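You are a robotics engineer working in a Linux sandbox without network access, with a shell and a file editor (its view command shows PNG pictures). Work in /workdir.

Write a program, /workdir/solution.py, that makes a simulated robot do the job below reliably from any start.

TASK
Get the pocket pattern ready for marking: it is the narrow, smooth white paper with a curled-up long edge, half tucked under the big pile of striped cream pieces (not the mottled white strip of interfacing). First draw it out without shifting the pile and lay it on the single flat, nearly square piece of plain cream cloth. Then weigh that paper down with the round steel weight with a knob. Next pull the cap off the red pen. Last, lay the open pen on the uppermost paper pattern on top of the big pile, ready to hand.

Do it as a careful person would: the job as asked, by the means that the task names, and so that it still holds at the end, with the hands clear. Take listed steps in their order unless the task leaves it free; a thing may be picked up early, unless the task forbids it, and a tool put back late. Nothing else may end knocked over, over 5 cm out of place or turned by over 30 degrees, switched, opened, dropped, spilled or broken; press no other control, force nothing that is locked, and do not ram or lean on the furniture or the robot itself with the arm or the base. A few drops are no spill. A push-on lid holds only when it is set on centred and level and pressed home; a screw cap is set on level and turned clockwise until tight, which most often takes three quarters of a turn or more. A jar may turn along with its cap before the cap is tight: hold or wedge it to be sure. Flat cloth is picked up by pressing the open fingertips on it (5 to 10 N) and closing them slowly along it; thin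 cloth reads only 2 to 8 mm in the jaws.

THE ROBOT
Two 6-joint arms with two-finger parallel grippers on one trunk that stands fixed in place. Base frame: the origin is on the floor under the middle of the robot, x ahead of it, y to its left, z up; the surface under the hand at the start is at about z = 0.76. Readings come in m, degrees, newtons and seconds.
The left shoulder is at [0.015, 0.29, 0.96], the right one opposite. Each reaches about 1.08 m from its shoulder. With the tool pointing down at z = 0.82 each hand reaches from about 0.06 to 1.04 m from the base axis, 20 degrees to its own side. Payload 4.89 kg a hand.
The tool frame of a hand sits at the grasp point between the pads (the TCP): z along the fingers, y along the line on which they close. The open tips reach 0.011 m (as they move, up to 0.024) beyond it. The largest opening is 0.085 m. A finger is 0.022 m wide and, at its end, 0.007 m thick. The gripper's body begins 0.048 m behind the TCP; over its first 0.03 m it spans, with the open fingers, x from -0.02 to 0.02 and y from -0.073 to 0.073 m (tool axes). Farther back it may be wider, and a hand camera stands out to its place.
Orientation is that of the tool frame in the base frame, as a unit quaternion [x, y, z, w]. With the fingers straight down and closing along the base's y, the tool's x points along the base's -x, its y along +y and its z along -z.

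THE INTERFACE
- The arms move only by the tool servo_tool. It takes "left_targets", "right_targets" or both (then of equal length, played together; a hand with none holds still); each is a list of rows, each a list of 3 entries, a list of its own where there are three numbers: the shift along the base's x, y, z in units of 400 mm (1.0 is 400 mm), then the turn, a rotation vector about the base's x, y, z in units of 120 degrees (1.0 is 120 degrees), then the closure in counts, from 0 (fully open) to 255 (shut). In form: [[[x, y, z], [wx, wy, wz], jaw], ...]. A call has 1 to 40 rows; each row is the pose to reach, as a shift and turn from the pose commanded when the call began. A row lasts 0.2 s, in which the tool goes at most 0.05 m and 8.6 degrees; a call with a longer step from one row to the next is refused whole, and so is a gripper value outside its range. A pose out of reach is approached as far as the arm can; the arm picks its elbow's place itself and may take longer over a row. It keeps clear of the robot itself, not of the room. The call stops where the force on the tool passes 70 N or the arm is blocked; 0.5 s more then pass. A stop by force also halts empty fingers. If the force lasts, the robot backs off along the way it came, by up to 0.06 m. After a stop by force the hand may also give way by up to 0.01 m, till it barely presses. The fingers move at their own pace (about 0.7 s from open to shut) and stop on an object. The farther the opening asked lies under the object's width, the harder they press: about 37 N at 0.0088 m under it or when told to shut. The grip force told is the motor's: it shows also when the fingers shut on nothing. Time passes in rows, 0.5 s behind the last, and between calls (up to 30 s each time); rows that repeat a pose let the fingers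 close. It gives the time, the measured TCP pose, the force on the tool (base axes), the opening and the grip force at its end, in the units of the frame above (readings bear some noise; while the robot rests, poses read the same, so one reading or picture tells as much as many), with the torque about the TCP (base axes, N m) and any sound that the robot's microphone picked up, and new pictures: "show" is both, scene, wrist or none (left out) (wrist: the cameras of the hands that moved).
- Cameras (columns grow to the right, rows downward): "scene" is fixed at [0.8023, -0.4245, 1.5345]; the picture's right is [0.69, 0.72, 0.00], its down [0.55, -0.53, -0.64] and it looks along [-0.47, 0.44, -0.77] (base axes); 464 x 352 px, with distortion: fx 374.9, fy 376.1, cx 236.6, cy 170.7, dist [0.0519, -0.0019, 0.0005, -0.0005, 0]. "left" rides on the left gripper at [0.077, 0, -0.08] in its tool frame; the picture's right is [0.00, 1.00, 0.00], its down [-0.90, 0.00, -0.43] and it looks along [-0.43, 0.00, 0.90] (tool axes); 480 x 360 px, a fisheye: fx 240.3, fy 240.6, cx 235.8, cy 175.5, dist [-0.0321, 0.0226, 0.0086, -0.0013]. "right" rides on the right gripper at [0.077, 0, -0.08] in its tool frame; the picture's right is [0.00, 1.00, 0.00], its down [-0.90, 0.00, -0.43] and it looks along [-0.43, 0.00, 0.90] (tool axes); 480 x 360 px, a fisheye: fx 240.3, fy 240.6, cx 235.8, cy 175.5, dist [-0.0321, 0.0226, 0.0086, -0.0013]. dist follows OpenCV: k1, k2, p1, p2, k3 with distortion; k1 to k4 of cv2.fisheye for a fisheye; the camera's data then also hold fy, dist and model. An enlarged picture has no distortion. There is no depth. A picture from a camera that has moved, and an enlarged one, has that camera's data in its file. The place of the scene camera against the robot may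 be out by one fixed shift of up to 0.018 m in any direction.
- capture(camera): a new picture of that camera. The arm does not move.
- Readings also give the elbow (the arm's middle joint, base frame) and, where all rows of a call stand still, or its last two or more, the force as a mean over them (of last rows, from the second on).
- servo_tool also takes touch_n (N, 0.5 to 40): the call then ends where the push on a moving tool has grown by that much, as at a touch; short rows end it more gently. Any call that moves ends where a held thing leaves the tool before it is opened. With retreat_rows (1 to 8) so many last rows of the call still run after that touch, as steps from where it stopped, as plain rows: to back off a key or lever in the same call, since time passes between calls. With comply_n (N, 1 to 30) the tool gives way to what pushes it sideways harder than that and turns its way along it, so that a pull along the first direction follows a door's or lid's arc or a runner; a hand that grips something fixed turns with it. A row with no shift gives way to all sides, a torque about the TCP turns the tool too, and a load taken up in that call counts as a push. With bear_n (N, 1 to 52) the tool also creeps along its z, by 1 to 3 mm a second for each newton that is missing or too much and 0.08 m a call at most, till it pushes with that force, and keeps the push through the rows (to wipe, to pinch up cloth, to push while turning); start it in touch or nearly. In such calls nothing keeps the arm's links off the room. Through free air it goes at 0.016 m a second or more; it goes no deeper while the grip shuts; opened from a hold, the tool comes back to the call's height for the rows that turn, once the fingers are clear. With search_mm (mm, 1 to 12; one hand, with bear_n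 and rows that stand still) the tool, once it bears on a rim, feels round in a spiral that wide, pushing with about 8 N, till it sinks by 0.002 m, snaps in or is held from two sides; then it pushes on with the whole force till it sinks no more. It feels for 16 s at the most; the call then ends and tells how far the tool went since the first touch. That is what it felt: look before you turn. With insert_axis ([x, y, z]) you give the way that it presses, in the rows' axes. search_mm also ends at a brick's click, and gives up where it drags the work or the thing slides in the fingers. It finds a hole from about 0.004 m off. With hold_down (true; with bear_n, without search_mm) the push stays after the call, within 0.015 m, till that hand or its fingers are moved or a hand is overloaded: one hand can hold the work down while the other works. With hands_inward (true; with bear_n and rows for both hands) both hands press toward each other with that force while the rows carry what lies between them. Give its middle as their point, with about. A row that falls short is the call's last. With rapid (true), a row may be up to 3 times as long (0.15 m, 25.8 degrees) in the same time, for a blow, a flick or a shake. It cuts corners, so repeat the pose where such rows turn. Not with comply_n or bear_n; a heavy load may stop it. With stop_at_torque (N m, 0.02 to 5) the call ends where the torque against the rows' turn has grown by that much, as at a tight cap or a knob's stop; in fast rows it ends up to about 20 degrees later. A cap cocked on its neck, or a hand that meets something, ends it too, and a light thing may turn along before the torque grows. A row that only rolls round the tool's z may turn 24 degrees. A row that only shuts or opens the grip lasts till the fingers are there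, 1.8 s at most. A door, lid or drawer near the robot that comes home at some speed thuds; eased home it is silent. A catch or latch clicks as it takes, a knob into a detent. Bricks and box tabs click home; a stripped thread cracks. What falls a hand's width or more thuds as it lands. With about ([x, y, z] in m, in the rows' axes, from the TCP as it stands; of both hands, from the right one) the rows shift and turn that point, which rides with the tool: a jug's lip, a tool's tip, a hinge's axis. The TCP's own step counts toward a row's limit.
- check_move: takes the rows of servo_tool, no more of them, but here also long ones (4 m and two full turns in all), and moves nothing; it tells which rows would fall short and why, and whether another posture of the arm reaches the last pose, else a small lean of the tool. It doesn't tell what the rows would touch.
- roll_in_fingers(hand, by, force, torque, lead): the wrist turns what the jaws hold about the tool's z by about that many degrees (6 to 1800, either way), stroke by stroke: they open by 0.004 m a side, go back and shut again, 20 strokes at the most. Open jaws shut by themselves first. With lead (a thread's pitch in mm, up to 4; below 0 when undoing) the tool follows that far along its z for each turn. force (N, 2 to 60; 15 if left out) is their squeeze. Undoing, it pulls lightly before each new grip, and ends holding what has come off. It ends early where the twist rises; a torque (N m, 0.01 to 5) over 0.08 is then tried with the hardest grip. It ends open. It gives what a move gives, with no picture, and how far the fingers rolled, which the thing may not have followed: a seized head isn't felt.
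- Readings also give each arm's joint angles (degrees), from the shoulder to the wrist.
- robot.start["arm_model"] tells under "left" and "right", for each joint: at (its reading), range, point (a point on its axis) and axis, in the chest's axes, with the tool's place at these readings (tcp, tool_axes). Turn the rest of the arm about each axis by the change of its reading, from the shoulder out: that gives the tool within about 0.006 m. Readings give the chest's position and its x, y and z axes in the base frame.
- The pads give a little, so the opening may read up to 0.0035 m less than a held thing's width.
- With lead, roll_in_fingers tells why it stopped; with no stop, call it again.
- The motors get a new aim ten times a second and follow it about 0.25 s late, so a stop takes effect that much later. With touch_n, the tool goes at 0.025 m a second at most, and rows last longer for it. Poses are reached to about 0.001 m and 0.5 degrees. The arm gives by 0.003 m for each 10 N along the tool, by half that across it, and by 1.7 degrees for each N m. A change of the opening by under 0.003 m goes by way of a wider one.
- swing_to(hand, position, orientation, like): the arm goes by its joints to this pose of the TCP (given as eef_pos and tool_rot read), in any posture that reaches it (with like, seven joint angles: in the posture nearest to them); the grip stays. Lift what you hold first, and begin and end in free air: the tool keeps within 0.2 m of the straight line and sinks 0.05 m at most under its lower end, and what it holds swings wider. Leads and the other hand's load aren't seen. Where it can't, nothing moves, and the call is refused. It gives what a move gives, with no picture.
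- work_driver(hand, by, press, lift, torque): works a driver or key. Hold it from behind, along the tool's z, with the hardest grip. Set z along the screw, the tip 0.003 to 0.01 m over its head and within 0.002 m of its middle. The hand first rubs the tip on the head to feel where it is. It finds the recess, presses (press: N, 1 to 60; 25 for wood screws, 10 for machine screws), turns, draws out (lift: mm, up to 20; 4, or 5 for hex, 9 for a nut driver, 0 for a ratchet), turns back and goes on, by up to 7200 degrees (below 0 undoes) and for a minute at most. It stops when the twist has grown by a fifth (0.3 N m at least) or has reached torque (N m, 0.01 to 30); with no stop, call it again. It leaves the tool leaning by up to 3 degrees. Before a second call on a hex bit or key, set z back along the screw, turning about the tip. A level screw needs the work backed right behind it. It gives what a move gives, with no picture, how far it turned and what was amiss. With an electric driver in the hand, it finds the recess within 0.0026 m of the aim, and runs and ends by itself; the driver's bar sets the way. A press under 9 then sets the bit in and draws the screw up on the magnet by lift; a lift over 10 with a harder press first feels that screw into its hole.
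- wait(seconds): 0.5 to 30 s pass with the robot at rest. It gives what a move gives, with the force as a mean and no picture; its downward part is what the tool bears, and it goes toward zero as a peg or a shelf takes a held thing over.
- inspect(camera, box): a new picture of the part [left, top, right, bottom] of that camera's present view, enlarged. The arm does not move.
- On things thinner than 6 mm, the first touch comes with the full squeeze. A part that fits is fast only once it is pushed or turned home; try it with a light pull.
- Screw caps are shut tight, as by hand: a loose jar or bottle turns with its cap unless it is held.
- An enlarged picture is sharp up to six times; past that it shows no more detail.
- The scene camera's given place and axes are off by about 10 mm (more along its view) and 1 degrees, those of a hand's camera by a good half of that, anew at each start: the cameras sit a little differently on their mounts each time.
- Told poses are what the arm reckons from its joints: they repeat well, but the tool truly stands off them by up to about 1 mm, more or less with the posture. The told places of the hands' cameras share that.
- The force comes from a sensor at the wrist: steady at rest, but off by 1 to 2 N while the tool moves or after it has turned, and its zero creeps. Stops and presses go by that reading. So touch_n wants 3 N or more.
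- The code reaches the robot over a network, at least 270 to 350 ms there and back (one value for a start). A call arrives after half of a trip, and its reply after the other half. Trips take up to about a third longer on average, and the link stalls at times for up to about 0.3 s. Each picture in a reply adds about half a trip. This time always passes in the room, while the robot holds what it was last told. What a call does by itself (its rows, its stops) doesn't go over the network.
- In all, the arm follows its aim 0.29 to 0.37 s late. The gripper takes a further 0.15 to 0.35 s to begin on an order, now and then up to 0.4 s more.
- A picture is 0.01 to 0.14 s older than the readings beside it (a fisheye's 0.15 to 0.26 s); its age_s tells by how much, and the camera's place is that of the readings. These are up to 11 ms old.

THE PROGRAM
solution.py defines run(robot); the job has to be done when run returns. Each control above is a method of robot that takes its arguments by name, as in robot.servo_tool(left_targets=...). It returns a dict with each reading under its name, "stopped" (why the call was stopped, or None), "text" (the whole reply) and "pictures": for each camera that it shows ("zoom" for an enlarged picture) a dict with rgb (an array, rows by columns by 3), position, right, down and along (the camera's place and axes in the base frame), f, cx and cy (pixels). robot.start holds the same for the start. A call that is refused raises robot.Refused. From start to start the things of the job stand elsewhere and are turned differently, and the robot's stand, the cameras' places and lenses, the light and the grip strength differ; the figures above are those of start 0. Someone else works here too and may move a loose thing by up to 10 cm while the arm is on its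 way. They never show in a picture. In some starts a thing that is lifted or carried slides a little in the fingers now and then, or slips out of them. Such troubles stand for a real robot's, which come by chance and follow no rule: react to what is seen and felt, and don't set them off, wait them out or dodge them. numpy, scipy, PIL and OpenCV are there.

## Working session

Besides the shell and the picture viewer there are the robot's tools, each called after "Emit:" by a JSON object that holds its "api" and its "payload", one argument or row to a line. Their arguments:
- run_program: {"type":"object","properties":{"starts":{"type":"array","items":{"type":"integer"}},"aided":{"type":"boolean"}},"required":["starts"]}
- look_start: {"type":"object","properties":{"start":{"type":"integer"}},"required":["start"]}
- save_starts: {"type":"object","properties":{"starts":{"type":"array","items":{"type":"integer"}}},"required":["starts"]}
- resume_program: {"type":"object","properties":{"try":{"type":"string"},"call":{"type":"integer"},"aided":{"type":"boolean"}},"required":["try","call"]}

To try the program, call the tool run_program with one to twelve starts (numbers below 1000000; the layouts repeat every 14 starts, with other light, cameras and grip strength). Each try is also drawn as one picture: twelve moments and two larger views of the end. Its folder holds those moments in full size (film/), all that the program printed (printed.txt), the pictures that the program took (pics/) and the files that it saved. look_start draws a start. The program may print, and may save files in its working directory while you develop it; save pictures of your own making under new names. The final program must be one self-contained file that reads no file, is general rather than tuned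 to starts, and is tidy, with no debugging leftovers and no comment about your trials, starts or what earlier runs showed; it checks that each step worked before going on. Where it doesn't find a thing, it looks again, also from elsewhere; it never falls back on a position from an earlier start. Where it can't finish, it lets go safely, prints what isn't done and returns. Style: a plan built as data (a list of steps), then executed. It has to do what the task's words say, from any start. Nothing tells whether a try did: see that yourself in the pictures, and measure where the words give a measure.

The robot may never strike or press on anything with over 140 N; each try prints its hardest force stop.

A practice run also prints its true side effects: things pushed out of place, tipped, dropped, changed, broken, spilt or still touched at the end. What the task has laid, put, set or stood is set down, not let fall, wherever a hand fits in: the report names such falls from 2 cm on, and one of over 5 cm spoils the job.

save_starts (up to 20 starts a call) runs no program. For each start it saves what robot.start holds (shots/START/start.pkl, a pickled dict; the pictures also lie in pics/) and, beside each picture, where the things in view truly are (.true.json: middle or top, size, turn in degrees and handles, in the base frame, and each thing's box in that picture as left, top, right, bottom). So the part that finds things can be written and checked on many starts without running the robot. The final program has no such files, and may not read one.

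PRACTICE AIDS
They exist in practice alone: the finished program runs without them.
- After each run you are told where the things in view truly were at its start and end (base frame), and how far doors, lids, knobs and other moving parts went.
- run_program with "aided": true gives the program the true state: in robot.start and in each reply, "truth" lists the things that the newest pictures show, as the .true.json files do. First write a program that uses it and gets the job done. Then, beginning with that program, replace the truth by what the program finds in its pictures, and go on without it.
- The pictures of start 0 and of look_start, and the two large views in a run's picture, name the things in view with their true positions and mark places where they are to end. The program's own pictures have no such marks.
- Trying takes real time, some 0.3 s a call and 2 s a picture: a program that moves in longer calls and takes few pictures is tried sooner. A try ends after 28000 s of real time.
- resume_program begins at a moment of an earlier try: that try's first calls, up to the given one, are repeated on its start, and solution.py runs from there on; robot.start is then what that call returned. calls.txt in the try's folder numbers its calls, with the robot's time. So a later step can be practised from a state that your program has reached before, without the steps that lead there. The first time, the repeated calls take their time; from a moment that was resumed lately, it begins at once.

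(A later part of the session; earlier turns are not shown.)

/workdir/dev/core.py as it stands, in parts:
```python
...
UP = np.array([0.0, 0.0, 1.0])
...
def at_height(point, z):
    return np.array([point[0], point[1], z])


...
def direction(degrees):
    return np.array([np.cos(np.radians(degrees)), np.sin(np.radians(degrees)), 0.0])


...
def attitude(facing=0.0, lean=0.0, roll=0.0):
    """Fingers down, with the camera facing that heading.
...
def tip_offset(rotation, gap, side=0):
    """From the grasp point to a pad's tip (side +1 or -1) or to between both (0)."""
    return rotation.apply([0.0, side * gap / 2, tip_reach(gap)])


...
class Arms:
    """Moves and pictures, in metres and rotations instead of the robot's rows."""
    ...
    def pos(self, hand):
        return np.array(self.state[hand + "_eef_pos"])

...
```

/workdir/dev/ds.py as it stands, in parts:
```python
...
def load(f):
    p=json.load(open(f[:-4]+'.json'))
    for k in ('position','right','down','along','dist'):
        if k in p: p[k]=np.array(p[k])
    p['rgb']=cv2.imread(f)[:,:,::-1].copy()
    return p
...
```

```bash
cd /workdir && cat dev/job.py; cat dev/trace.py
```

```text
# ---------------------------------------------------------------- getting about

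TRAVEL_Z = TABLE_Z + 0.1    # a grasp point this high keeps the fingers over everything
RIGHT_REST = np.array([0.45, -0.58, 1.03])
LEFT_REST = np.array([0.45, 0.25, 1.03])
# Spots over which the left hand looks for things: those near the robot, and those further out.
NEAR_LOOKOUTS = [(0.38, 0.1), (0.36, -0.15), (0.38, 0.35), (0.56, 0.15), (0.56, -0.12)]
FAR_LOOKOUTS = [(0.56, -0.1), (0.5, -0.25), (0.6, 0.12), (0.38, 0.1), (0.38, 0.35)]
LOOKOUT_Z = TABLE_Z + 0.32
TOUCH_N = 3.0


@dataclass
class Bench:
    """The arms, and what has been seen of the things."""
    arms: Arms
    cloth: Optional[np.ndarray] = None          # corners
    paper: Optional[Paper] = None               # as last seen off the cloth
    weight_spot: Optional[np.ndarray] = None    # on the laid paper
    weight: Optional[np.ndarray] = None
    pen: Optional[Stick] = None
    pen_base: float = TABLE_Z                   # the height of what the pen lies on
    cap: Optional[np.ndarray] = None            # where the cap was left, once it is off
    pattern: Optional[np.ndarray] = None        # outline of the uppermost pattern
    pattern_middle: Optional[np.ndarray] = None
    held: Optional[str] = None                  # what the left hand holds


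def need(thing, complaint):
    if thing is None or thing is False:
        raise Setback(complaint)
    return thing


def reachable_facing(degrees):
    """That heading if the left wrist can turn to it, else the opposite one."""
    degrees = (degrees + 180) % 360 - 180
    if LEFT_FACING[0] <= degrees <= LEFT_FACING[1]:
        return degrees
    return degrees - np.copysign(180, degrees)


def reach(arms, hand, position, rotation=None, gap=None, speed=0.24):
    """Move through free air, and make sure that the hand got there."""
    stopped = arms.move(hand, position, rotation, gap, speed)
    if stopped or np.linalg.norm(arms.pos(hand) - position) > 0.005:
        raise Setback(f"the {hand} hand did not get to its place ({stopped or 'out of reach'})")


def rise(arms, hand, z=TRAVEL_Z):
    if arms.pos(hand)[2] < z - 0.005:
        arms.move(hand, at_height(arms.pos(hand), z), speed=0.15)


def travel(arms, position, rotation, gap=None):
    """Take the empty left hand over the things on the table, as near to a pose as it gets."""
    if apart(arms.pos("left"), position) > 0.03:
        rise(arms, "left")
    now, then = arms.facing("left"), heading(rotation.apply([-1.0, 0.0, 0.0]))
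    if abs(now - then) > 150:
        arms.move("left", rotation=attitude((now + then) / 2))
    stopped = arms.move("left", position, rotation, gap)
    if stopped and "force" in stopped:
        raise Setback(f"the left hand met something on its way ({stopped})")


def hover(arms, target, height, back, facing=0.0, roll=0.0, gap=FULL_GAP):
    """Hold the left camera that high over a point and that far short of it."""
    grasp_point = target + UP * (height - CAMERA_UP) + direction(facing) * (CAMERA_BACK - back)
    travel(arms, grasp_point, attitude(facing, roll=roll), gap)


def search(arms, lookouts, finder, name):
    """Look from one spot after another till the finder sees its thing."""
    for spot in lookouts:
        travel(arms, at_height(spot, LOOKOUT_Z), attitude(), FULL_GAP)
        found = finder(arms.look())
        if found is not None:
            return found
    raise Setback(f"{name} is nowhere to be seen")


def feel_down(arms, hand, depth, speed=0.015):
    """Lower a hand till it or its load touches something, and tell whether it did."""
    stopped = arms.shift(hand, -UP * depth, speed, touch_n=TOUCH_N)
    return bool(stopped) and "force" in stopped


def ease_onto(arms, hand, position):
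    """Bring open fingers down round a thing, without pressing on anything."""
    arms.move(hand, position, speed=0.025, touch_n=TOUCH_N + 1)
    need(bool(np.linalg.norm(arms.pos(hand) - position) < 0.002), f"something is in the {hand} fingers' way")


def holds(arms, hand, widths):
    return bool(widths[0] <= arms.gap(hand) <= widths[1])


def carry(bench, position, widths, rotation=None, speed=0.12):
    """Move what the left hand holds, and make sure that it is still held."""
    arms = bench.arms
    stopped = arms.move("left", position, rotation, speed=speed)
    if not holds(arms, "left", widths):
        name, bench.held = bench.held, None
        raise Setback(f"{name} slipped out of the fingers")
    if np.linalg.norm(arms.pos("left") - position) > 0.005:
        raise Setback(f"{bench.held} did not get to its place ({stopped or 'out of reach'})")


def let_go(bench):
    """Set down whatever is held, open both hands and lift them clear."""
    arms = bench.arms
    if arms.jaw["right"] == 0:
        arms.grip("right", PEN_GAP)
    if arms.pos("right")[2] < TRAVEL_Z + 0.05:
        rest_right(arms)
    if bench.held:
        feel_down(arms, "left", max(0.005, arms.tip("left")[2] - TABLE_Z + 0.003), 0.025)
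        if bench.held == "the paper":
            arms.shift("left", UP * PAPER_RELEASE_HEIGHT)
            release_paper(bench)
        bench.held = None
    if arms.jaw["left"] == 0:
        arms.grip("left", arms.gap("left") + 0.014)
    rise(arms, "left")


def rest_right(arms):
    rise(arms, "right")
    arms.move("right", RIGHT_REST, attitude())


# ---------------------------------------------------------------- looking the table over

def calibrate(bench):
    """Find the cloth, and use its edges to correct the mount of the left hand's camera."""
    arms = bench.arms
    arms.move_both({"left": (at_height(NEAR_LOOKOUTS[0], LOOKOUT_Z), attitude(), FULL_GAP),
                    "right": (RIGHT_REST, attitude(), PEN_GAP)})
    overview = arms.look()
    corners = find_cloth(overview)
    if corners is None:
        corners = search(arms, NEAR_LOOKOUTS[1:], find_cloth, "the square cloth")
    views = [arms.zoom(corners)]
    for facing in (45.0, -60.0):
        hover(arms, corners.mean(axis=0), 0.3, 0.03, facing)
        views.append(arms.zoom(corners))
    mount, disagreement = fit_mount(views, corners)
    need(disagreement < 0.001, "the views of the cloth do not agree")
    arms.mount = mount
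    for view in views + [overview]:
        view.remount(mount)
    bench.cloth = need(find_cloth(views[0]), "the square cloth is not in plain view")
    bench.weight, bench.pen = find_weight(overview), find_pen(overview)


def view_cloth(bench):
    """A fresh picture of the cloth from above; its corners are noted anew."""
    arms = bench.arms
    for _ in range(2):
        hover(arms, bench.cloth.mean(axis=0), 0.28, 0.04)
        view = arms.zoom(bench.cloth, 0.025)
        corners = find_cloth(view)
        if corners is not None:
            bench.cloth = corners
            return view
        bench.cloth = search(arms, NEAR_LOOKOUTS, find_cloth, "the square cloth")
    raise Setback("the square cloth is not in plain view")


def study_pile(bench):
    """Find the uppermost pattern on the pile and its height, and the paper beside it."""
    arms = bench.arms

    def pattern_in(overview):
        pile = find_pile(overview, bench.cloth)
        if pile is None:
            return None
        view = arms.zoom(pile, 0.06)
        found = find_top_pattern(view, TABLE_Z + 0.02)
        bench.paper = find_paper(view)
        return None if found is None else (view, *found)

    first, outline, middle = search(arms, FAR_LOOKOUTS, pattern_in, "the pattern on the pile")
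    hover(arms, middle + [0.0, 0.06, 0.0], 0.24, 0.04)
    second = arms.zoom(outline, 0.06)
    z = need(matching_height([first, second], middle), "the pile's height is not clear")
    bench.pattern, bench.pattern_middle = need(find_top_pattern(second, z), "the pile's top is not clear")


# ---------------------------------------------------------------- the paper

SCOOP_ROLL = 50.0           # the hand leans this far, so that the paper is hardly bent
SCOOP_GAP = 0.016
SCOOP_FROM_CORNER = 0.018
SCOOP_RUN_UP = 0.008
SCOOP_DEPTH = 0.013
PAPER_WIDTH = 0.07
PAPER_RELEASE_HEIGHT = 0.008
PAPER_GRIP = (0.0, 0.005)


def measure_paper(bench):
    """The paper with its curled edge in space, from a look from above and one from the side."""
    arms = bench.arms

    def paper_in(overview):
        pile = find_pile(overview, bench.cloth)
        return find_paper(overview) or (None if pile is None else find_paper(arms.zoom(pile, 0.06)))

    rough = bench.paper or search(arms, FAR_LOOKOUTS, paper_in, "the pocket pattern")
    bench.paper = None
    middle = at_height((rough.start + rough.end) / 2, TABLE_Z)
    facing = (heading(rough.end - rough.start) + 90) % 180 - 90
    side = np.sign(np.cross(direction(facing), rough.outward)[2])
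    views = []
    for aside, height, roll in ((0.0, 0.2, 0.0), (0.13, 0.18, 40.0)):
        hover(arms, middle + rough.outward * aside, height, 0.05, facing, side * roll, 0.06)
        views.append(arms.zoom(rough.outline[::10], 0.035))
    papers = [need(find_paper(view, middle), "the pocket pattern is not in plain view") for view in views]
    return need(edge_in_space(views, papers), "the paper's curled edge is not clear")


def release_paper(bench):
    """Open the leaning hand a little and draw its lower finger out from under the paper."""
    arms = bench.arms
    arms.grip("left", 0.012)
    bench.held = None
    arms.shift("left", -level(arms.rot("left").apply(UP)) * 0.027, 0.03)


def lay_paper(bench):
    """Slide a finger under the paper's curled edge, draw it out and lay it on the cloth."""
    arms = bench.arms
    paper = measure_paper(bench)
    along, outward = level(paper.end - paper.start), paper.outward
    facing = reachable_facing(heading(along))
    side = np.sign(np.cross(direction(facing), outward)[2])
    rotation = attitude(facing, roll=side * SCOOP_ROLL)
    on_table = TABLE_Z + FINGER_END * np.sin(np.radians(SCOOP_ROLL))
    pinch = at_height(paper.start + along * SCOOP_FROM_CORNER, on_table)

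    start = pinch + outward * SCOOP_RUN_UP - tip_offset(rotation, SCOOP_GAP, side)
    travel(arms, start + UP * 0.04, rotation, SCOOP_GAP)
    reach(arms, "left", start + UP * 0.006, rotation, speed=0.1)
    need(feel_down(arms, "left", 0.01, 0.006), "the finger did not meet the table")
    need(bool(arms.pos("left")[2] < start[2] + 0.003), "something lies beside the paper's edge")
    contact = arms.tip("left", side)[2]
    arms.shift("left", -outward * (SCOOP_RUN_UP + SCOOP_DEPTH / 2), 0.015)
    arms.shift("left", -outward * SCOOP_DEPTH / 2 + UP * 0.001, 0.015)
    arms.grip("left", 0.0)
    bench.held = "the paper"

    carry(bench, arms.pos("left") + outward * 0.045 + UP * 0.004, PAPER_GRIP, speed=0.035)
    carry(bench, arms.pos("left") + outward * 0.01 + UP * 0.055, PAPER_GRIP)
    span = (paper.outline - pinch) @ along
    target = (bench.cloth.mean(axis=0) - along * (span.min() + span.max()) / 2
              + outward * (PAPER_WIDTH / 2 - SCOOP_DEPTH))
    laid = at_height(target, contact + PAPER_RELEASE_HEIGHT) - tip_offset(rotation, 0.0)
    carry(bench, at_height(laid - outward * 0.02, arms.pos("left")[2]), PAPER_GRIP, speed=0.16)
    carry(bench, laid, PAPER_GRIP, speed=0.06)
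    release_paper(bench)


def paper_is_laid(bench):
    found = find_laid_paper(view_cloth(bench), bench.cloth)
    if found is not None:
        bench.weight_spot = found[1]
    return found is not None


# ---------------------------------------------------------------- the weight

KNOB_GAP = 0.044
KNOB_GRIP = (0.01, 0.021)
KNOB_TIP_HEIGHT = 0.013     # the fingertips stay just over the disc
WEIGHT_LIFT = 0.022


def sight_weight(bench):
    """Hold the open fingers just over the knob, and tell where the weight stands now."""
    arms = bench.arms
    weight = bench.weight
    for _ in range(5):
        if weight is None:
            weight = search(arms, NEAR_LOOKOUTS, weight_in(bench), "the weight")
        travel(arms, at_height(weight, TABLE_Z + 0.072), attitude(), KNOB_GAP)
        expected, weight = weight, weight_in(bench, weight)(arms.look())
        if weight is not None and apart(weight, expected) < 0.006:
            return weight
    raise Setback("the weight is not in plain view")


def weight_in(bench, near=None):
    """A finder for the weight, which stands out less on the cloth than on the table."""
    def finder(view):
        weight = find_weight(view, near)
        if weight is None:
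            weight = find_weight(view, near if near is not None else bench.cloth.mean(axis=0), FAINT)
            if weight is not None and depth_inside(bench.cloth, weight) < -WEIGHT_RADIUS:
                return None
        return weight
    return finder


def weigh_down(bench):
    """Take the weight by its knob and set it on the paper."""
    arms = bench.arms
    weight = bench.weight = sight_weight(bench)
    grasp = at_height(weight, TABLE_Z + KNOB_TIP_HEIGHT + tip_reach(0.016))
    reach(arms, "left", at_height(weight, TABLE_Z + 0.057), speed=0.1)
    ease_onto(arms, "left", grasp)
    arms.grip("left", 0.0)
    need(holds(arms, "left", KNOB_GRIP), "the fingers missed the knob")
    bench.held, bench.weight = "the weight", None
    carry(bench, grasp + UP * WEIGHT_LIFT, KNOB_GRIP, speed=0.06)
    carry(bench, at_height(bench.weight_spot, grasp[2] + WEIGHT_LIFT), KNOB_GRIP)
    need(feel_down(arms, "left", WEIGHT_LIFT + 0.004), "the weight did not come to rest")
    arms.grip("left", KNOB_GAP)
    bench.held, bench.weight = None, bench.weight_spot


def paper_is_weighted(bench):
    view = view_cloth(bench)
    paper = find_laid_paper(view, bench.cloth)
    bench.weight = weight_in(bench, bench.weight_spot)(view)
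    if paper is None or bench.weight is None:
        return False
    bench.weight_spot = paper[1]
    return depth_inside(paper[0], bench.weight) > 0.6 * WEIGHT_RADIUS


# ---------------------------------------------------------------- the pen

PEN_LEAN = 15.0             # the two hands lean apart by this much each
PEN_GAP = 0.034
BARREL_GRIP = (0.006, 0.015)
CAP_GRIP = (0.009, 0.018)
HOLD_FROM_REAR = 0.047
OPEN_PEN_LENGTH = 0.135
CAP_PULL = 0.055


def pen_grasp(point, base, facing):
    """The pose in which leaning fingers hold the pen at that point, just clear of what it lies on."""
    rotation = attitude(facing, PEN_LEAN)
    tip_z = base + 0.0013 + FINGER_WIDTH / 2 * np.sin(np.radians(PEN_LEAN))
    return at_height(point, tip_z) - tip_offset(rotation, 2 * PEN_RADIUS), rotation


def pen_axis_point(arms):
    """The point of the held pen's axis between the left fingers."""
    return arms.tip("left") + UP * 0.0015


def sight_pen(bench):
    """Look at the pen from close above till it lies still where it was expected."""
    arms = bench.arms
    pen = bench.pen
    for _ in range(5):
        if pen is None:
            pen = search(arms, NEAR_LOOKOUTS, find_pen, "the red pen")
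        facing = (heading(pen.along) + 170) % 180 - 170
        hover(arms, at_height(pen.middle, bench.pen_base), 0.17, 0.025, facing, gap=0.06)
        expected, pen = pen, find_pen(arms.look(), pen.middle, bench.pen_base)
        if pen is not None and apart(pen.middle, expected.middle) < 0.02:
            closer = find_pen(arms.zoom(pen.middle + np.outer([-0.5, 0.5], pen.along) * pen.length),
                              pen.middle, bench.pen_base)
            return closer or pen
    raise Setback("the red pen is not in plain view")


def take_pen(bench, pen):
    """Grip the barrel with the left hand; returns how far the pen's far end is ahead of the fingers."""
    arms = bench.arms
    facing = reachable_facing(heading(pen.along))
    along = direction(facing)
    grasp, rotation = pen_grasp(pen.middle - along * (pen.length / 2 - HOLD_FROM_REAR), bench.pen_base, facing)
    travel(arms, grasp + UP * 0.04, rotation, PEN_GAP)
    reach(arms, "left", grasp + UP * 0.018, rotation, speed=0.1)
    overhang = pen_overhang(arms.look(), at_height(arms.tip("left"), pen.middle[2]), along)
    need(overhang is not None and abs(overhang - HOLD_FROM_REAR) < 0.01, "the pen is no longer under the fingers")
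    ease_onto(arms, "left", grasp)
    arms.grip("left", 0.0)
    need(holds(arms, "left", BARREL_GRIP), "the fingers missed the pen")
    bench.held = "the pen"


def held_overhang(bench):
    arms = bench.arms
    return need(pen_overhang(arms.look(), pen_axis_point(arms), direction(arms.facing("left"))),
                "the pen does not sit well in the fingers")


def set_pen_down(bench, depth):
    arms = bench.arms
    need(feel_down(arms, "left", depth, 0.012), "the pen did not come to rest")
    arms.shift("left", UP * 0.0015)
    arms.grip("left", 0.022)
    bench.held = None
    rise(arms, "left")


def uncap(bench):
    """Hold the cap on the table with the right hand and draw the pen out of it with the left."""
    arms = bench.arms
    pen = bench.pen = sight_pen(bench)
    take_pen(bench, pen)
    overhang = held_overhang(bench)
    facing = arms.facing("left")
    along = direction(facing)
    cap = pen_axis_point(arms) + along * (pen.length - overhang - CAP_LENGTH / 2)
    grasp, rotation = pen_grasp(cap, bench.pen_base, facing + 180)
    reach(arms, "right", grasp + along * 0.04 + UP * 0.09, rotation, PEN_GAP)
    reach(arms, "right", grasp + UP * 0.018, rotation, speed=0.12)
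    ease_onto(arms, "right", grasp)
    arms.grip("right", 0.0)
    need(holds(arms, "right", CAP_GRIP), "the fingers missed the cap")
    carry(bench, arms.pos("left") - along * CAP_PULL + UP * 0.003, BARREL_GRIP, speed=0.025)
    need(holds(arms, "right", CAP_GRIP), "the cap slipped out of the fingers")
    arms.grip("right", PEN_GAP)
    bench.cap = cap


def cap_is_off(bench):
    """The right hand backs away, and its camera must see the cap lying by itself."""
    arms = bench.arms
    rise(arms, "right", TRAVEL_Z + 0.01)
    sticks = red_sticks(arms.look("right"), bench.cap)
    rest_right(arms)
    return any(stick.length < 1.6 * CAP_LENGTH and apart(stick.middle, bench.cap) < 0.04 for stick in sticks)


def lay_pen(bench):
    """Lay the open pen across the middle of the uppermost pattern."""
    arms = bench.arms
    if not bench.held:
        take_pen(bench, sight_pen(bench))
    bench.pen = None
    above = bench.pattern_middle[2] + 0.018
    carry(bench, arms.pos("left") + UP * max(0.015, above - arms.tip("left")[2]), BARREL_GRIP, speed=0.08)
    to_middle = direction(arms.facing("left")) * (OPEN_PEN_LENGTH / 2 - held_overhang(bench))
    shift = at_height(bench.pattern_middle - to_middle - pen_axis_point(arms), 0.0)
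    carry(bench, arms.pos("left") + shift, BARREL_GRIP)
    set_pen_down(bench, arms.tip("left")[2] - bench.pattern_middle[2] + 0.005)
    bench.pen_base = bench.pattern_middle[2]


def pen_is_laid(bench):
    arms = bench.arms
    hover(arms, bench.pattern_middle, 0.2, 0.04, arms.facing("left"), gap=0.06)
    bench.pen = find_pen(arms.look(), bench.pattern_middle, bench.pen_base)
    return bench.pen is not None and depth_inside(bench.pattern, bench.pen.middle) > 0.035


def withdraw(bench):
    travel(bench.arms, LEFT_REST, attitude())


# ---------------------------------------------------------------- the plan

@dataclass
class Step:
    name: str
    act: Callable
    check: Optional[Callable] = None
    tries: int = 3


PLAN = [
    Step("find the square cloth and calibrate the camera on it", calibrate),
    Step("find the pile and its uppermost pattern", study_pile),
    Step("draw out the pocket pattern and lay it on the cloth", lay_paper, paper_is_laid, tries=5),
    Step("weigh the paper down", weigh_down, paper_is_weighted, tries=6),
    Step("pull the cap off the pen", uncap, cap_is_off, tries=5),
    Step("lay the open pen on the uppermost pattern", lay_pen, pen_is_laid, tries=6),
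    Step("take the hands clear", withdraw),
]


def carry_out(step, bench):
    """Try a step till its check holds, and tell whether it came to that."""
    for _ in range(step.tries):
        try:
            step.act(bench)
            need(step.check is None or bool(step.check(bench)), "it did not come out as meant")
            return True
        except (Setback, bench.arms.robot.Refused) as setback:
            print(f"{step.name}: {setback}")
            let_go(bench)
    return False


def run(robot):
    bench = Bench(Arms(robot))
    for number, step in enumerate(PLAN):
        if not carry_out(step, bench):
            print("Not done: " + "; ".join(left.name for left in PLAN[number:]))
            return
    print("All steps are done.")

# ---- dev only
import pickle as _pk, sys as _sys, traceback as _tb
_LOG = open('log.txt', 'w'); _VIEWS = {}
_mb = Arms.move_both
def _caller():
    f = _sys._getframe(2); names = []
    while f and len(names) < 6:
        n = f.f_code.co_name
        if n in ('carry_out', 'run'): break
        if n not in ('move', 'shift'): names.append(n)
        f = f.f_back
    return '<'.join(names)
def _mb2(self, goals, speed=0.24, **o):
    r = _mb(self, goals, speed, **o); s = self.state
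    for h in goals:
        print(f"[{s['clock']:.1f}] {_caller()} {h} p={s[h+'_eef_pos']} F={s[h+'_contact_force']} gap={s[h+'_finger_gap']} gf={s[h+'_grip_force']} {(r or '')[:110]} {[l for l in s['text'].splitlines() if 'sound' in l or 'hear' in l] or ''}", file=_LOG, flush=True)
    return r
Arms.move_both = _mb2
_vw = Arms._view
def _vw2(self, reply, name, hand):
    v = _vw(self, reply, name, hand); tag = f'{len(_VIEWS):02d}_' + _caller().replace('<', '-')
    _VIEWS[tag] = dict(picture=v.picture, pos=v.tool_pos, quat=v.tool_rot.as_quat(), gap=v.gap, T=None)
    print(f"[{self.state['clock']:.1f}] view {tag}", file=_LOG, flush=True)
    return v
Arms._view = _vw2
def _wrap(n):
    f = globals()[n]
    def g(*a, **k):
        r = f(*a, **k)
        def sh(x):
            if isinstance(x, np.ndarray): return np.round(x, 4).tolist() if x.size <= 12 else f'<{len(x)}>'
            if isinstance(x, (tuple, list)): return [sh(i) for i in x]
            if isinstance(x, (Paper, Stick)): return {k: sh(v) for k, v in vars(x).items()}
            return round(x, 4) if isinstance(x, float) else x if not isinstance(x, View) else 'view'
        print(f'    {n} -> {sh(r)}', file=_LOG, flush=True)
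        return r
    globals()[n] = g
for _n in 'fit_mount find_cloth find_paper edge_in_space find_laid_paper matching_height find_top_pattern find_weight red_sticks pen_overhang'.split(): _wrap(_n)
_run = run
def run(robot):
    global _B
    _Bench = Bench
    def mk(a):
        global _B
        _B = _Bench(a); return _B
    globals()['Bench'] = mk
    try: _run(robot)
    finally:
        _pk.dump(_VIEWS, open('views.pkl', 'wb')); np.save('mount.npy', _B.arms.mount)
```

```bash
cd /workdir && ls runs && cat runs/009_start7/log.txt | cut -c1-260 | head -70; cat dev/ds.py; python3 -c "
import pickle
s=pickle.load(open('shots/7/start.pkl','rb'))
import pprint; pprint.pprint(s['arm_model']); print(s['text'])"
```

```text
002_start0
003_start0
004_start0
005_start0
006_start0
008_start10
008_start12
008_start13
008_start2
008_start7
009_start7
[2.6] calibrate left p=[0.3799, 0.1001, 1.0796] F=[0.8, 0.1, 0.4] gap=0.0852 gf=0.1  
[2.6] calibrate right p=[0.4502, -0.5797, 1.0301] F=[0.3, 0.3, 0.4] gap=0.0343 gf=0.1  
[2.6] view 00_look-calibrate
    find_cloth -> [[0.224, 0.069, 0.76], [0.467, 0.069, 0.76], [0.467, 0.354, 0.76], [0.224, 0.354, 0.76]]
[2.6] view 01_zoom-calibrate
[6.2] travel<hover<calibrate left p=[0.3792, 0.2446, 0.9804] F=[0.9, -0.7, 1.9] gap=0.0852 gf=0.1  
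[6.2] view 02_zoom-calibrate
[10.6] travel<hover<calibrate left p=[0.369, 0.1709, 0.9801] F=[-0.2, 0.8, -0.8] gap=0.0852 gf=0.0  
[10.6] view 03_zoom-calibrate
    fit_mount -> [[0.0029, 0.0024, 0.0084, 0.0034, -0.007, -0.0124], 0.0001]
    find_cloth -> [[0.2262, 0.3461, 0.76], [0.2309, 0.0663, 0.76], [0.4708, 0.0704, 0.76], [0.4661, 0.3502, 0.76]]
    find_weight -> [0.2123, 0.0219, 0.76]
    red_sticks -> [{'middle': [0.357, -0.1237, 0.7655], 'along': [-0.0405, -0.9992, -0.0], 'length': 0.1488}]
[15.1] travel<search<study_pile left p=[0.56, -0.1006, 1.0796] F=[0.3, 0.4, 0.8] gap=0.0852 gf=0.2  
[15.1] view 04_look-search-study_pile
[15.1] view 05_zoom-pattern_in-search-study_pile
    find_top_pattern -> ['<304>', [0.5428, -0.2695, 0.78]]
    find_paper -> {'outline': '<256>', 'start': [0.6425, -0.1242, 0.764], 'end': [0.488, -0.1211, 0.764]}
[18.7] travel<hover<study_pile left p=[0.5794, -0.2091, 0.9405] F=[0.3, 0.5, 0.5] gap=0.0852 gf=0.1  
[18.7] view 06_zoom-study_pile
    matching_height -> 0.783
    find_top_pattern -> ['<296>', [0.5429, -0.2664, 0.783]]
[21.8] travel<hover<measure_paper<lay_paper left p=[0.5923, -0.1232, 0.8803] F=[0.2, -0.3, 0.4] gap=0.0604 gf=0.0  
[21.8] view 07_zoom-measure_paper-lay_paper
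[24.6] travel<hover<measure_paper<lay_paper left p=[0.5947, 0.0071, 0.8598] F=[-0.2, -1.1, -0.7] gap=0.0604 gf=0.1  
[24.6] view 08_zoom-measure_paper-lay_paper
    find_paper -> {'outline': '<568>', 'start': [0.648, -0.1239, 0.764], 'end': [0.4863, -0.1207, 0.764]}
    find_paper -> {'outline': '<594>', 'start': [0.6508, -0.1233, 0.764], 'end': [0.4855, -0.1265, 0.764]}
    edge_in_space -> {'outline': '<568>', 'start': [0.4872, -0.1203, 0.7688], 'end': [0.6483, -0.1237, 0.7635]}
[27.2] travel<lay_paper left p=[0.5052, -0.0995, 0.8273] F=[0.7, -0.1, -0.1] gap=0.0163 gf=0.0  
[28.9] reach<lay_paper left p=[0.5066, -0.0995, 0.7926] F=[0.4, -0.2, -0.2] gap=0.0163 gf=0.1  
[31.5] feel_down<lay_paper left p=[0.5063, -0.0994, 0.7871] F=[0.0, -0.4, 0.2] gap=0.0163 gf=0.1 stopped in row 8 (left hand): the force on the tool changed by as much as was asked; the commanded pose now li 
[33.8] lay_paper left p=[0.5057, -0.1134, 0.7873] F=[-0.2, 0.1, -1.4] gap=0.0163 gf=0.0  
[35.8] lay_paper left p=[0.5061, -0.12, 0.7886] F=[-0.4, 1.6, -1.0] gap=0.0163 gf=0.0  
[37.3] grip<lay_paper left p=[0.5061, -0.1198, 0.7875] F=[-0.7, 0.7, -1.2] gap=0.0015 gf=26.5  
[40.0] carry<lay_paper left p=[0.5063, -0.0756, 0.7916] F=[-0.5, -0.2, 0.1] gap=0.0015 gf=26.6  
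[42.0] carry<lay_paper left p=[0.507, -0.0647, 0.8468] F=[0.4, -0.4, -2.4] gap=0.0015 gf=26.8  
[45.5] carry<lay_paper left p=[0.3015, 0.2169, 0.8466] F=[0.1, -0.2, -1.9] gap=0.0015 gf=26.7  
[46.9] feel_down<let_go left p=[0.3013, 0.2168, 0.8406] F=[-0.2, -0.2, 1.1] gap=0.0015 gf=27.1  
[48.0] let_go left p=[0.3013, 0.2167, 0.8474] F=[-0.5, -0.4, 0.8] gap=0.0015 gf=27.1  
[49.5] grip<release_paper<let_go left p=[0.3013, 0.2167, 0.8473] F=[0.0, -0.1, 0.7] gap=0.0116 gf=0.0  
[50.9] release_paper<let_go left p=[0.3013, 0.2167, 0.8473] F=[0.0, 0.0, 0.8] gap=0.0116 gf=0.1  
[52.0] rise<let_go left p=[0.3013, 0.2167, 0.8473] F=[-0.2, -0.4, 0.7] gap=0.0116 gf=0.1  
[53.1] rise<travel<search<measure_paper<lay_paper left p=[0.3013, 0.2167, 0.8473] F=[-0.3, -0.2, 0.7] gap=0.0116 gf=0.0  
[56.5] travel<search<measure_paper<lay_paper left p=[0.5599, -0.099, 1.08] F=[-1.2, 1.0, 1.8] gap=0.0852 gf=0.0  
[56.5] view 09_look-search-measure_paper-lay_paper
    find_paper -> None
[56.5] view 10_zoom-paper_in-search-measure_paper-lay_paper
    find_paper -> None
[60.0] travel<search<measure_paper<lay_paper left p=[0.4998, -0.2509, 1.08] F=[-0.8, 1.4, 1.0] gap=0.0852 gf=0.1  
[60.0] view 11_look-search-measure_paper-lay_paper
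    find_paper -> None
[60.0] view 12_zoom-paper_in-search-measure_paper-lay_paper
    find_paper -> None
[64.5] travel<search<measure_paper<lay_paper left p=[0.6007, 0.1205, 1.08] F=[-1.1, 0.4, 2.2] gap=0.0852 gf=0.0  
[64.5] view 13_look-search-measure_paper-lay_paper
    find_paper -> None
[64.5] view 14_zoom-paper_in-search-measure_paper-lay_paper
    find_paper -> None
[68.2] travel<search<measure_paper<lay_paper left p=[0.3801, 0.1, 1.0796] F=[-0.8, 1.3, 2.1] gap=0.0852 gf=0.0  
[68.2] view 15_look-search-measure_paper-lay_paper
    find_paper -> None
[68.2] view 16_zoom-paper_in-search-measure_paper-lay_paper
    find_paper -> None
[72.2] travel<search<measure_paper<lay_paper left p=[0.3797, 0.3503, 1.0802] F=[-1.7, 0.3, 1.6] gap=0.0852 gf=0.1  
[72.2] view 17_look-search-measure_paper-lay_paper
    find_paper -> None
[76.4] travel<search<measure_paper<lay_paper left p=[0.5594, -0.1001, 1.0801] F=[-1.4, 1.2, 2.5] gap=0.0852 gf=0.1  
[76.4] view 18_look-search-measure_paper-lay_paper
    find_paper -> None
import pickle,json,glob,os,numpy as np,cv2
def start_pic(s,c): return pickle.load(open(f'/workdir/shots/{s}/start.pkl','rb'))['pictures'][c]
def truth(s):
    T={}
    for c in ['scene','left','right']:
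        for t in json.load(open(f'/workdir/shots/{s}/pics/000_{c}.true.json'))['things']: T[t['name']]=t
    return T
def load(f):
    p=json.load(open(f[:-4]+'.json'))
    for k in ('position','right','down','along','dist'):
        if k in p: p[k]=np.array(p[k])
    p['rgb']=cv2.imread(f)[:,:,::-1].copy()
    return p
def grid(ims,cols,out='/workdir/dev/t.png'):
    h=max(i.shape[0] for i in ims);w=max(i.shape[1] for i in ims)
    o=[]
    for i in ims:
        if i.ndim==2: i=np.dstack([i]*3)
        p=np.zeros((h,w,3),np.uint8);p[:i.shape[0],:i.shape[1]]=np.clip(i,0,255);o.append(p)
    while len(o)%cols:o.append(np.zeros_like(o[0]))
    cv2.imwrite(out,np.vstack([np.hstack(o[i:i+cols]) for i in range(0,len(o),cols)])[:,:,::-1])
STARTS=sorted(int(os.path.basename(d)) for d in glob.glob('/workdir/shots/*'))
def views(run,View,Rotation,mount=None):
    d=pickle.load(open(f'/workdir/runs/{run}/views.pkl','rb'))
    V={k:View(o['picture'],o['pos'],Rotation.from_quat(o['quat']),o['gap'],np.zeros(6) if mount is None else mount) for k,o in d.items()}
    return V,{k:o['T'] for k,o in d.items()}
RUNS=['008_start2','008_start7','008_start10','008_start12','008_start13']
{'left': {'at': [12.49, 18.27, 0.0, 87.82, 106.07, 89.96, 12.57],
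          'axis': [[0.0, 0.0, -1.0],
                   [0.2163, 0.9763, 0.0],
                   [0.0, 0.0, 0.0],
                   [0.2163, 0.9763, 0.0],
                   [-0.2163, -0.9763, 0.0],
                   [0.9763, -0.2163, -0.0004],
                   [0.0006, 0.0006, 1.0]],
          'point': [[0.06, 0.42, 0.0],
                    [0.0302, 0.2853, 0.0],
                    [0.0302, 0.2853, 0.0],
                    [0.1886, 0.3843, 0.4036],
                    [0.5563, 0.3029, 0.2949],
                    [0.5288, 0.1789, 0.2949],
                    [0.6264, 0.1572, 0.1948]],
          'range': [[-170.0, 170.0],
                    [-95.0, 112.0],
                    [0.0, 0.0],
                    [2.0, 164.0],
                    [-66.0, 273.0],
                    [-170.0, 170.0],
                    [-175.0, 175.0]],
          'slides': [False, False, False, False, False, False, False],
          'tcp': [0.6263, 0.1571, 0.0528],
          'tool_axes': [[-1.0, -0.0013, 0.0006],
                        [-0.0013, 1.0, -0.0006],
                        [-0.0006, -0.0006, -1.0]]},
 'right': {'at': [-0.9, 2.9, 0.0, 108.52, 111.52, 90.03, -0.81],
           'axis': [[0.0, 0.0, 1.0],
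                    [0.0157, 0.9999, 0.0],
                    [0.0, 0.0, 0.0],
                    [0.0157, 0.9999, 0.0],
                    [-0.0157, -0.9999, 0.0],
                    [-0.9999, 0.0157, -0.0017],
                    [0.0017, -0.0005, -1.0]],
           'point': [[0.06, -0.42, 0.0],
                     [0.0622, -0.282, 0.0],
                     [0.0622, -0.282, 0.0],
                     [0.0816, -0.4133, 0.4245],
                     [0.4465, -0.4191, 0.2813],
                     [0.4485, -0.2921, 0.2813],
                     [0.5486, -0.2937, 0.1815]],
           'range': [[-170.0, 170.0],
                     [-95.0, 112.0],
                     [0.0, 0.0],
                     [2.0, 164.0],
                     [-66.0, 273.0],
                     [-170.0, 170.0],
                     [-175.0, 175.0]],
           'slides': [False, False, False, False, False, False, False],
           'tcp': [0.5489, -0.2938, 0.0394],
           'tool_axes': [[-1.0, 0.0014, -0.0017],
                         [0.0015, 1.0, -0.0005],
                         [0.0017, -0.0005, -1.0]]}}
clock: 0.0
left_eef_pos: [0.6262, 0.1572, 1.0127]
left_tool_rot: [-0.001, 1.0, 0.0, 0.0]
left_contact_force: [0.0, 0.0, 0.0]
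left_ft_torque: [0.0, 0.0, 0.0]
left_finger_gap: 0.0852
left_grip_force: 0.0
left_joint angles: [12.5, 18.3, 0.0, 87.8, 106.1, 90.0, 12.6]
left_elbow: [0.1891, 0.384, 1.3642]
right_eef_pos: [0.5488, -0.2936, 0.9993]
right_tool_rot: [0.001, 1.0, 0.0, 0.001]
right_contact_force: [0.0, 0.0, 0.0]
right_ft_torque: [0.0, 0.0, 0.0]
right_finger_gap: 0.0852
right_grip_force: 0.0
right_joint angles: [-0.9, 2.9, 0.0, 108.5, 111.5, 90.0, -0.8]
right_elbow: [0.082, -0.413, 1.3839]
chest position: [-0.0, -0.0001, 0.9599]
chest axes: [[1.0, 0.0, 0.0], [0.0, 1.0, 0.0], [0.0, 0.0, 1.0]]
```

```bash
cd /workdir && cat runs/009_start7/calls.txt | cut -c1-200 | head -60; ls runs/009_start7 runs/009_start7/film
```

```text
1 2.6 s servo_tool
2 2.9 s capture
3 3.5 s inspect
4 6.2 s servo_tool
5 6.5 s inspect
6 10.6 s servo_tool
7 10.9 s inspect
8 15.1 s servo_tool
9 15.4 s capture
10 15.9 s inspect
11 18.7 s servo_tool
12 19.0 s inspect
13 21.8 s servo_tool
14 22.1 s inspect
15 24.6 s servo_tool
16 24.9 s inspect
17 27.2 s servo_tool
18 28.9 s servo_tool
19 31.5 s servo_tool
20 33.8 s servo_tool
21 35.8 s servo_tool
22 37.3 s servo_tool
23 40.0 s servo_tool
24 42.0 s servo_tool
25 45.5 s servo_tool
26 46.9 s servo_tool
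27 48.0 s servo_tool
28 49.5 s servo_tool
29 50.9 s servo_tool
30 52.0 s servo_tool
31 53.1 s servo_tool
32 56.5 s servo_tool
33 56.8 s capture
34 57.5 s inspect
35 60.0 s servo_tool
36 60.3 s capture
37 61.0 s inspect
38 64.5 s servo_tool
39 64.8 s capture
40 65.5 s inspect
41 68.2 s servo_tool
42 68.5 s capture
43 69.3 s inspect
44 72.2 s servo_tool
45 72.5 s capture
46 76.4 s servo_tool
47 76.7 s capture
48 77.5 s inspect
49 80.0 s servo_tool
50 80.3 s capture
51 81.1 s inspect
52 84.3 s servo_tool
53 84.7 s capture
54 85.4 s inspect
55 88.1 s servo_tool
56 88.4 s capture
57 89.2 s inspect
58 92.0 s servo_tool
59 92.3 s capture
60 96.3 s servo_tool
runs/009_start7:
calls.txt
film
film.png
log.txt
mount.npy
pics
printed.txt
solution.py
views.pkl

runs/009_start7/film:
00_0s.png
01_15s.png
02_27s.png
03_34s.png
04_46s.png
05_56s.png
06_72s.png
07_84s.png
08_97s.png
09_104s.png
10_120s.png
11_133s.png
```

```bash
cd /workdir && cat > dev/p1.py <<'EOF'

def run(robot):
    arms = Arms(robot)
    def row(pos, rot):
        return [((pos - arms.pos('left'))/0.4).tolist(), ((rot*arms.rot('left').inv()).as_rotvec(degrees=True)/120).tolist(), 255.0]
    first = True
    for c in [(0.347,0.207),(0.347,0.257),(0.397,0.257),(0.397,0.207),(0.447,0.307)]:
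        for facing in (0,-20,-40,-60,-90,20,45):
            rot = attitude(facing, roll=50)
            along, outward = direction(facing), direction(facing+90)
            tip = np.array([*c,0.773]) - along*0.07 + outward*0.022
            laid = tip - tip_offset(rot,0)
            pts = [at_height(laid,0.847), laid, laid+outward*0.027, laid+outward*0.027+UP*0.07]
            r = robot.check_move(left_targets=[row(p,rot) for p in pts])
            if first: print({k:v for k,v in r.items() if k!='pictures'}); first=False
            print(c, facing, np.round(laid,3), r['text'].replace('\n',' | ')[:400])
EOF
cat dev/core.py dev/p1.py > solution.py
```

```text
(no output)
```

Emit:
{"api": "resume_program", "payload": {
  "try": "009_start7",
  "call": 24
}}

```text
start 7: the program crashed; ended at 42 s after 0 calls; force stops 0; side effects: lining pattern is still touched; picture: runs/010_start7/film.png
truly, at the start (base frame, m): pocket pattern middle [0.549, -0.153, 0.761], its own corners [[0.603, -0.184, 0.76], [0.656, -0.125, 0.762], [0.486, -0.121, 0.768], [0.463, -0.194, 0.76]], 100% lying open; pressing cloth middle [0.347, 0.207, 0.76], its own corners [[0.47, 0.07, 0.76], [0.464, 0.349, 0.76], [0.225, 0.345, 0.761], [0.23, 0.065, 0.761]], 100% lying open; pattern weight middle [0.212, 0.022, 0.775], turned -162.0 degrees; red fabric pen middle [0.357, -0.117, 0.766], turned -180.0 degrees; sleeve head pattern middle [0.545, -0.266, 0.783], its own corners [[0.614, -0.345, 0.783], [0.651, -0.182, 0.783], [0.488, -0.189, 0.783], [0.424, -0.348, 0.783]], 100% lying open; sleeve vent pattern middle [0.521, -0.318, 0.783], its own corners [[0.614, -0.376, 0.783], [0.623, -0.254, 0.783], [0.439, -0.258, 0.783], [0.414, -0.386, 0.783]], 100%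 lying open; folded top sleeve middle [0.522, -0.331, 0.782], its own corners [[0.651, -0.173, 0.777], [0.662, -0.178, 0.78], [0.435, -0.163, 0.781], [0.429, -0.163, 0.778]], 54% lying open; folded side panel middle [0.513, -0.349, 0.777], its own corners [[0.661, -0.179, 0.772], [0.671, -0.184, 0.775], [0.427, -0.169, 0.775], [0.421, -0.169, 0.773]], 54% lying open; collar pattern middle [0.616, -0.323, 0.777], its own corners [[0.662, -0.356, 0.777], [0.685, -0.308, 0.777], [0.565, -0.275, 0.777], [0.552, -0.352, 0.777]], 100% lying open; folded front panel middle [0.5, -0.364, 0.772], its own corners [[0.674, -0.179, 0.767], [0.684, -0.184, 0.769], [0.422, -0.169, 0.77], [0.416, -0.168, 0.767]], 53% lying open; pin box lid middle [0.683, 0.074, 0.79], turned to -0.0 degrees (shut 0.0, open 175.0); folded back panel middle [0.498, -0.361, 0.763], its own corners [[0.686, -0.182, 0.761], [0.696, -0.186, 0.764], [0.416, -0.172, 0.764], [0.41, -0.171, 0.761]], 55% lying open; pin box middle [0.683, 0.074, 0.773], turned -173.0 degrees; cuff pattern middle [0.607, -0.435, 0.76], its own corners [[0.689, -0.483, 0.76], [0.67, -0.388, 0.76], [0.532, -0.389, 0.76], [0.538, -0.478, 0.76]], 100% lying open; interfacing strip middle [0.593, -0.03, 0.761], its own corners [[0.709, -0.081, 0.764], [0.69, 0.008, 0.76], [0.498, 0.022, 0.762], [0.466, -0.063, 0.761]], 100% lying open; pen cap middle [0.355, -0.175, 0.766], turned 180.0 degrees
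truly, at the end (base frame, m): pocket pattern middle [0.55, -0.1, 0.824], its own corners [[0.603, -0.128, 0.807], [0.656, -0.084, 0.845], [0.487, -0.071, 0.842], [0.463, -0.13, 0.799]], 92% lying open; pressing cloth middle [0.347, 0.207, 0.76], its own corners [[0.47, 0.07, 0.76], [0.464, 0.349, 0.76], [0.225, 0.345, 0.761], [0.23, 0.065, 0.761]], 100% lying open; pattern weight middle [0.212, 0.022, 0.775], turned -162.0 degrees; red fabric pen middle [0.357, -0.117, 0.766], turned -180.0 degrees; sleeve head pattern middle [0.545, -0.266, 0.783], its own corners [[0.614, -0.345, 0.783], [0.651, -0.182, 0.783], [0.488, -0.189, 0.783], [0.424, -0.348, 0.783]], 100% lying open; interfacing strip middle [0.593, -0.03, 0.761], its own corners [[0.709, -0.081, 0.764], [0.69, 0.008, 0.76], [0.498, 0.022, 0.762], [0.466, -0.063, 0.761]], 100% lying open; pen cap middle [0.355, -0.175, 0.766], turned 180.0 degrees; pin box lid middle [0.683, 0.074, 0.79], turned to -0.0 degrees (shut 0.0, open 175.0); pin box middle [0.683, 0.074, 0.773], turned -173.0 degrees; folded top sleeve middle [0.522, -0.331, 0.782], its own corners [[0.651, -0.173, 0.777], [0.662, -0.178, 0.78], [0.435, -0.163, 0.781], [0.429, -0.163, 0.778]], 54% lying open; sleeve vent pattern middle [0.521, -0.318, 0.783], its own corners [[0.614, -0.376, 0.783], [0.623, -0.254, 0.783], [0.439, -0.258, 0.783], [0.414, -0.386, 0.783]], 100% lying open; folded pocket bag middle [0.58, -0.617, 0.803], its own corners [[0.48, -0.689, 0.798], [0.482, -0.678, 0.8], [0.684, -0.676, 0.81], [0.683, -0.687, 0.808]], 54% lying open; folded suiting middle [0.585, -0.618, 0.789], its own corners [[0.396, -0.524, 0.776], [0.392, -0.527, 0.786], [0.415, -0.721, 0.791], [0.425, -0.72, 0.783]], 52% lying open; folded side panel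 middle [0.513, -0.349, 0.777], its own corners [[0.661, -0.179, 0.772], [0.671, -0.184, 0.775], [0.427, -0.169, 0.775], [0.421, -0.169, 0.773]], 54% lying open; collar pattern middle [0.616, -0.323, 0.777], its own corners [[0.662, -0.356, 0.777], [0.685, -0.308, 0.777], [0.565, -0.275, 0.777], [0.552, -0.352, 0.777]], 100% lying open; folded lining middle [0.583, -0.642, 0.77], its own corners [[0.387, -0.541, 0.765], [0.397, -0.544, 0.773], [0.393, -0.741, 0.774], [0.383, -0.741, 0.765]], 54% lying open
truly, parts that move: pin box lid turns from 0 (shut) to 175 (open) degrees: -0 at the start, -0 to -0 on the way, -0 at the end
Traceback (most recent call last):
  File "solution.py", line 305, in run
    arms = Arms(robot)
  File "solution.py", line 226, in __init__
    self.lens = robot.start["pictures"]["left"]
                ~~~~~~~~~~~~~~~~~~~~~~~^^^^^^^^
KeyError: 'left'
```

```bash
cd /workdir && sed -i 's/^    arms = Arms(robot)$/    robot.start["pictures"] = robot.capture(camera="left")["pictures"]; arms = Arms(robot)/' dev/p1.py && cat dev/core.py dev/p1.py > solution.py
```

```text
(no output)
```

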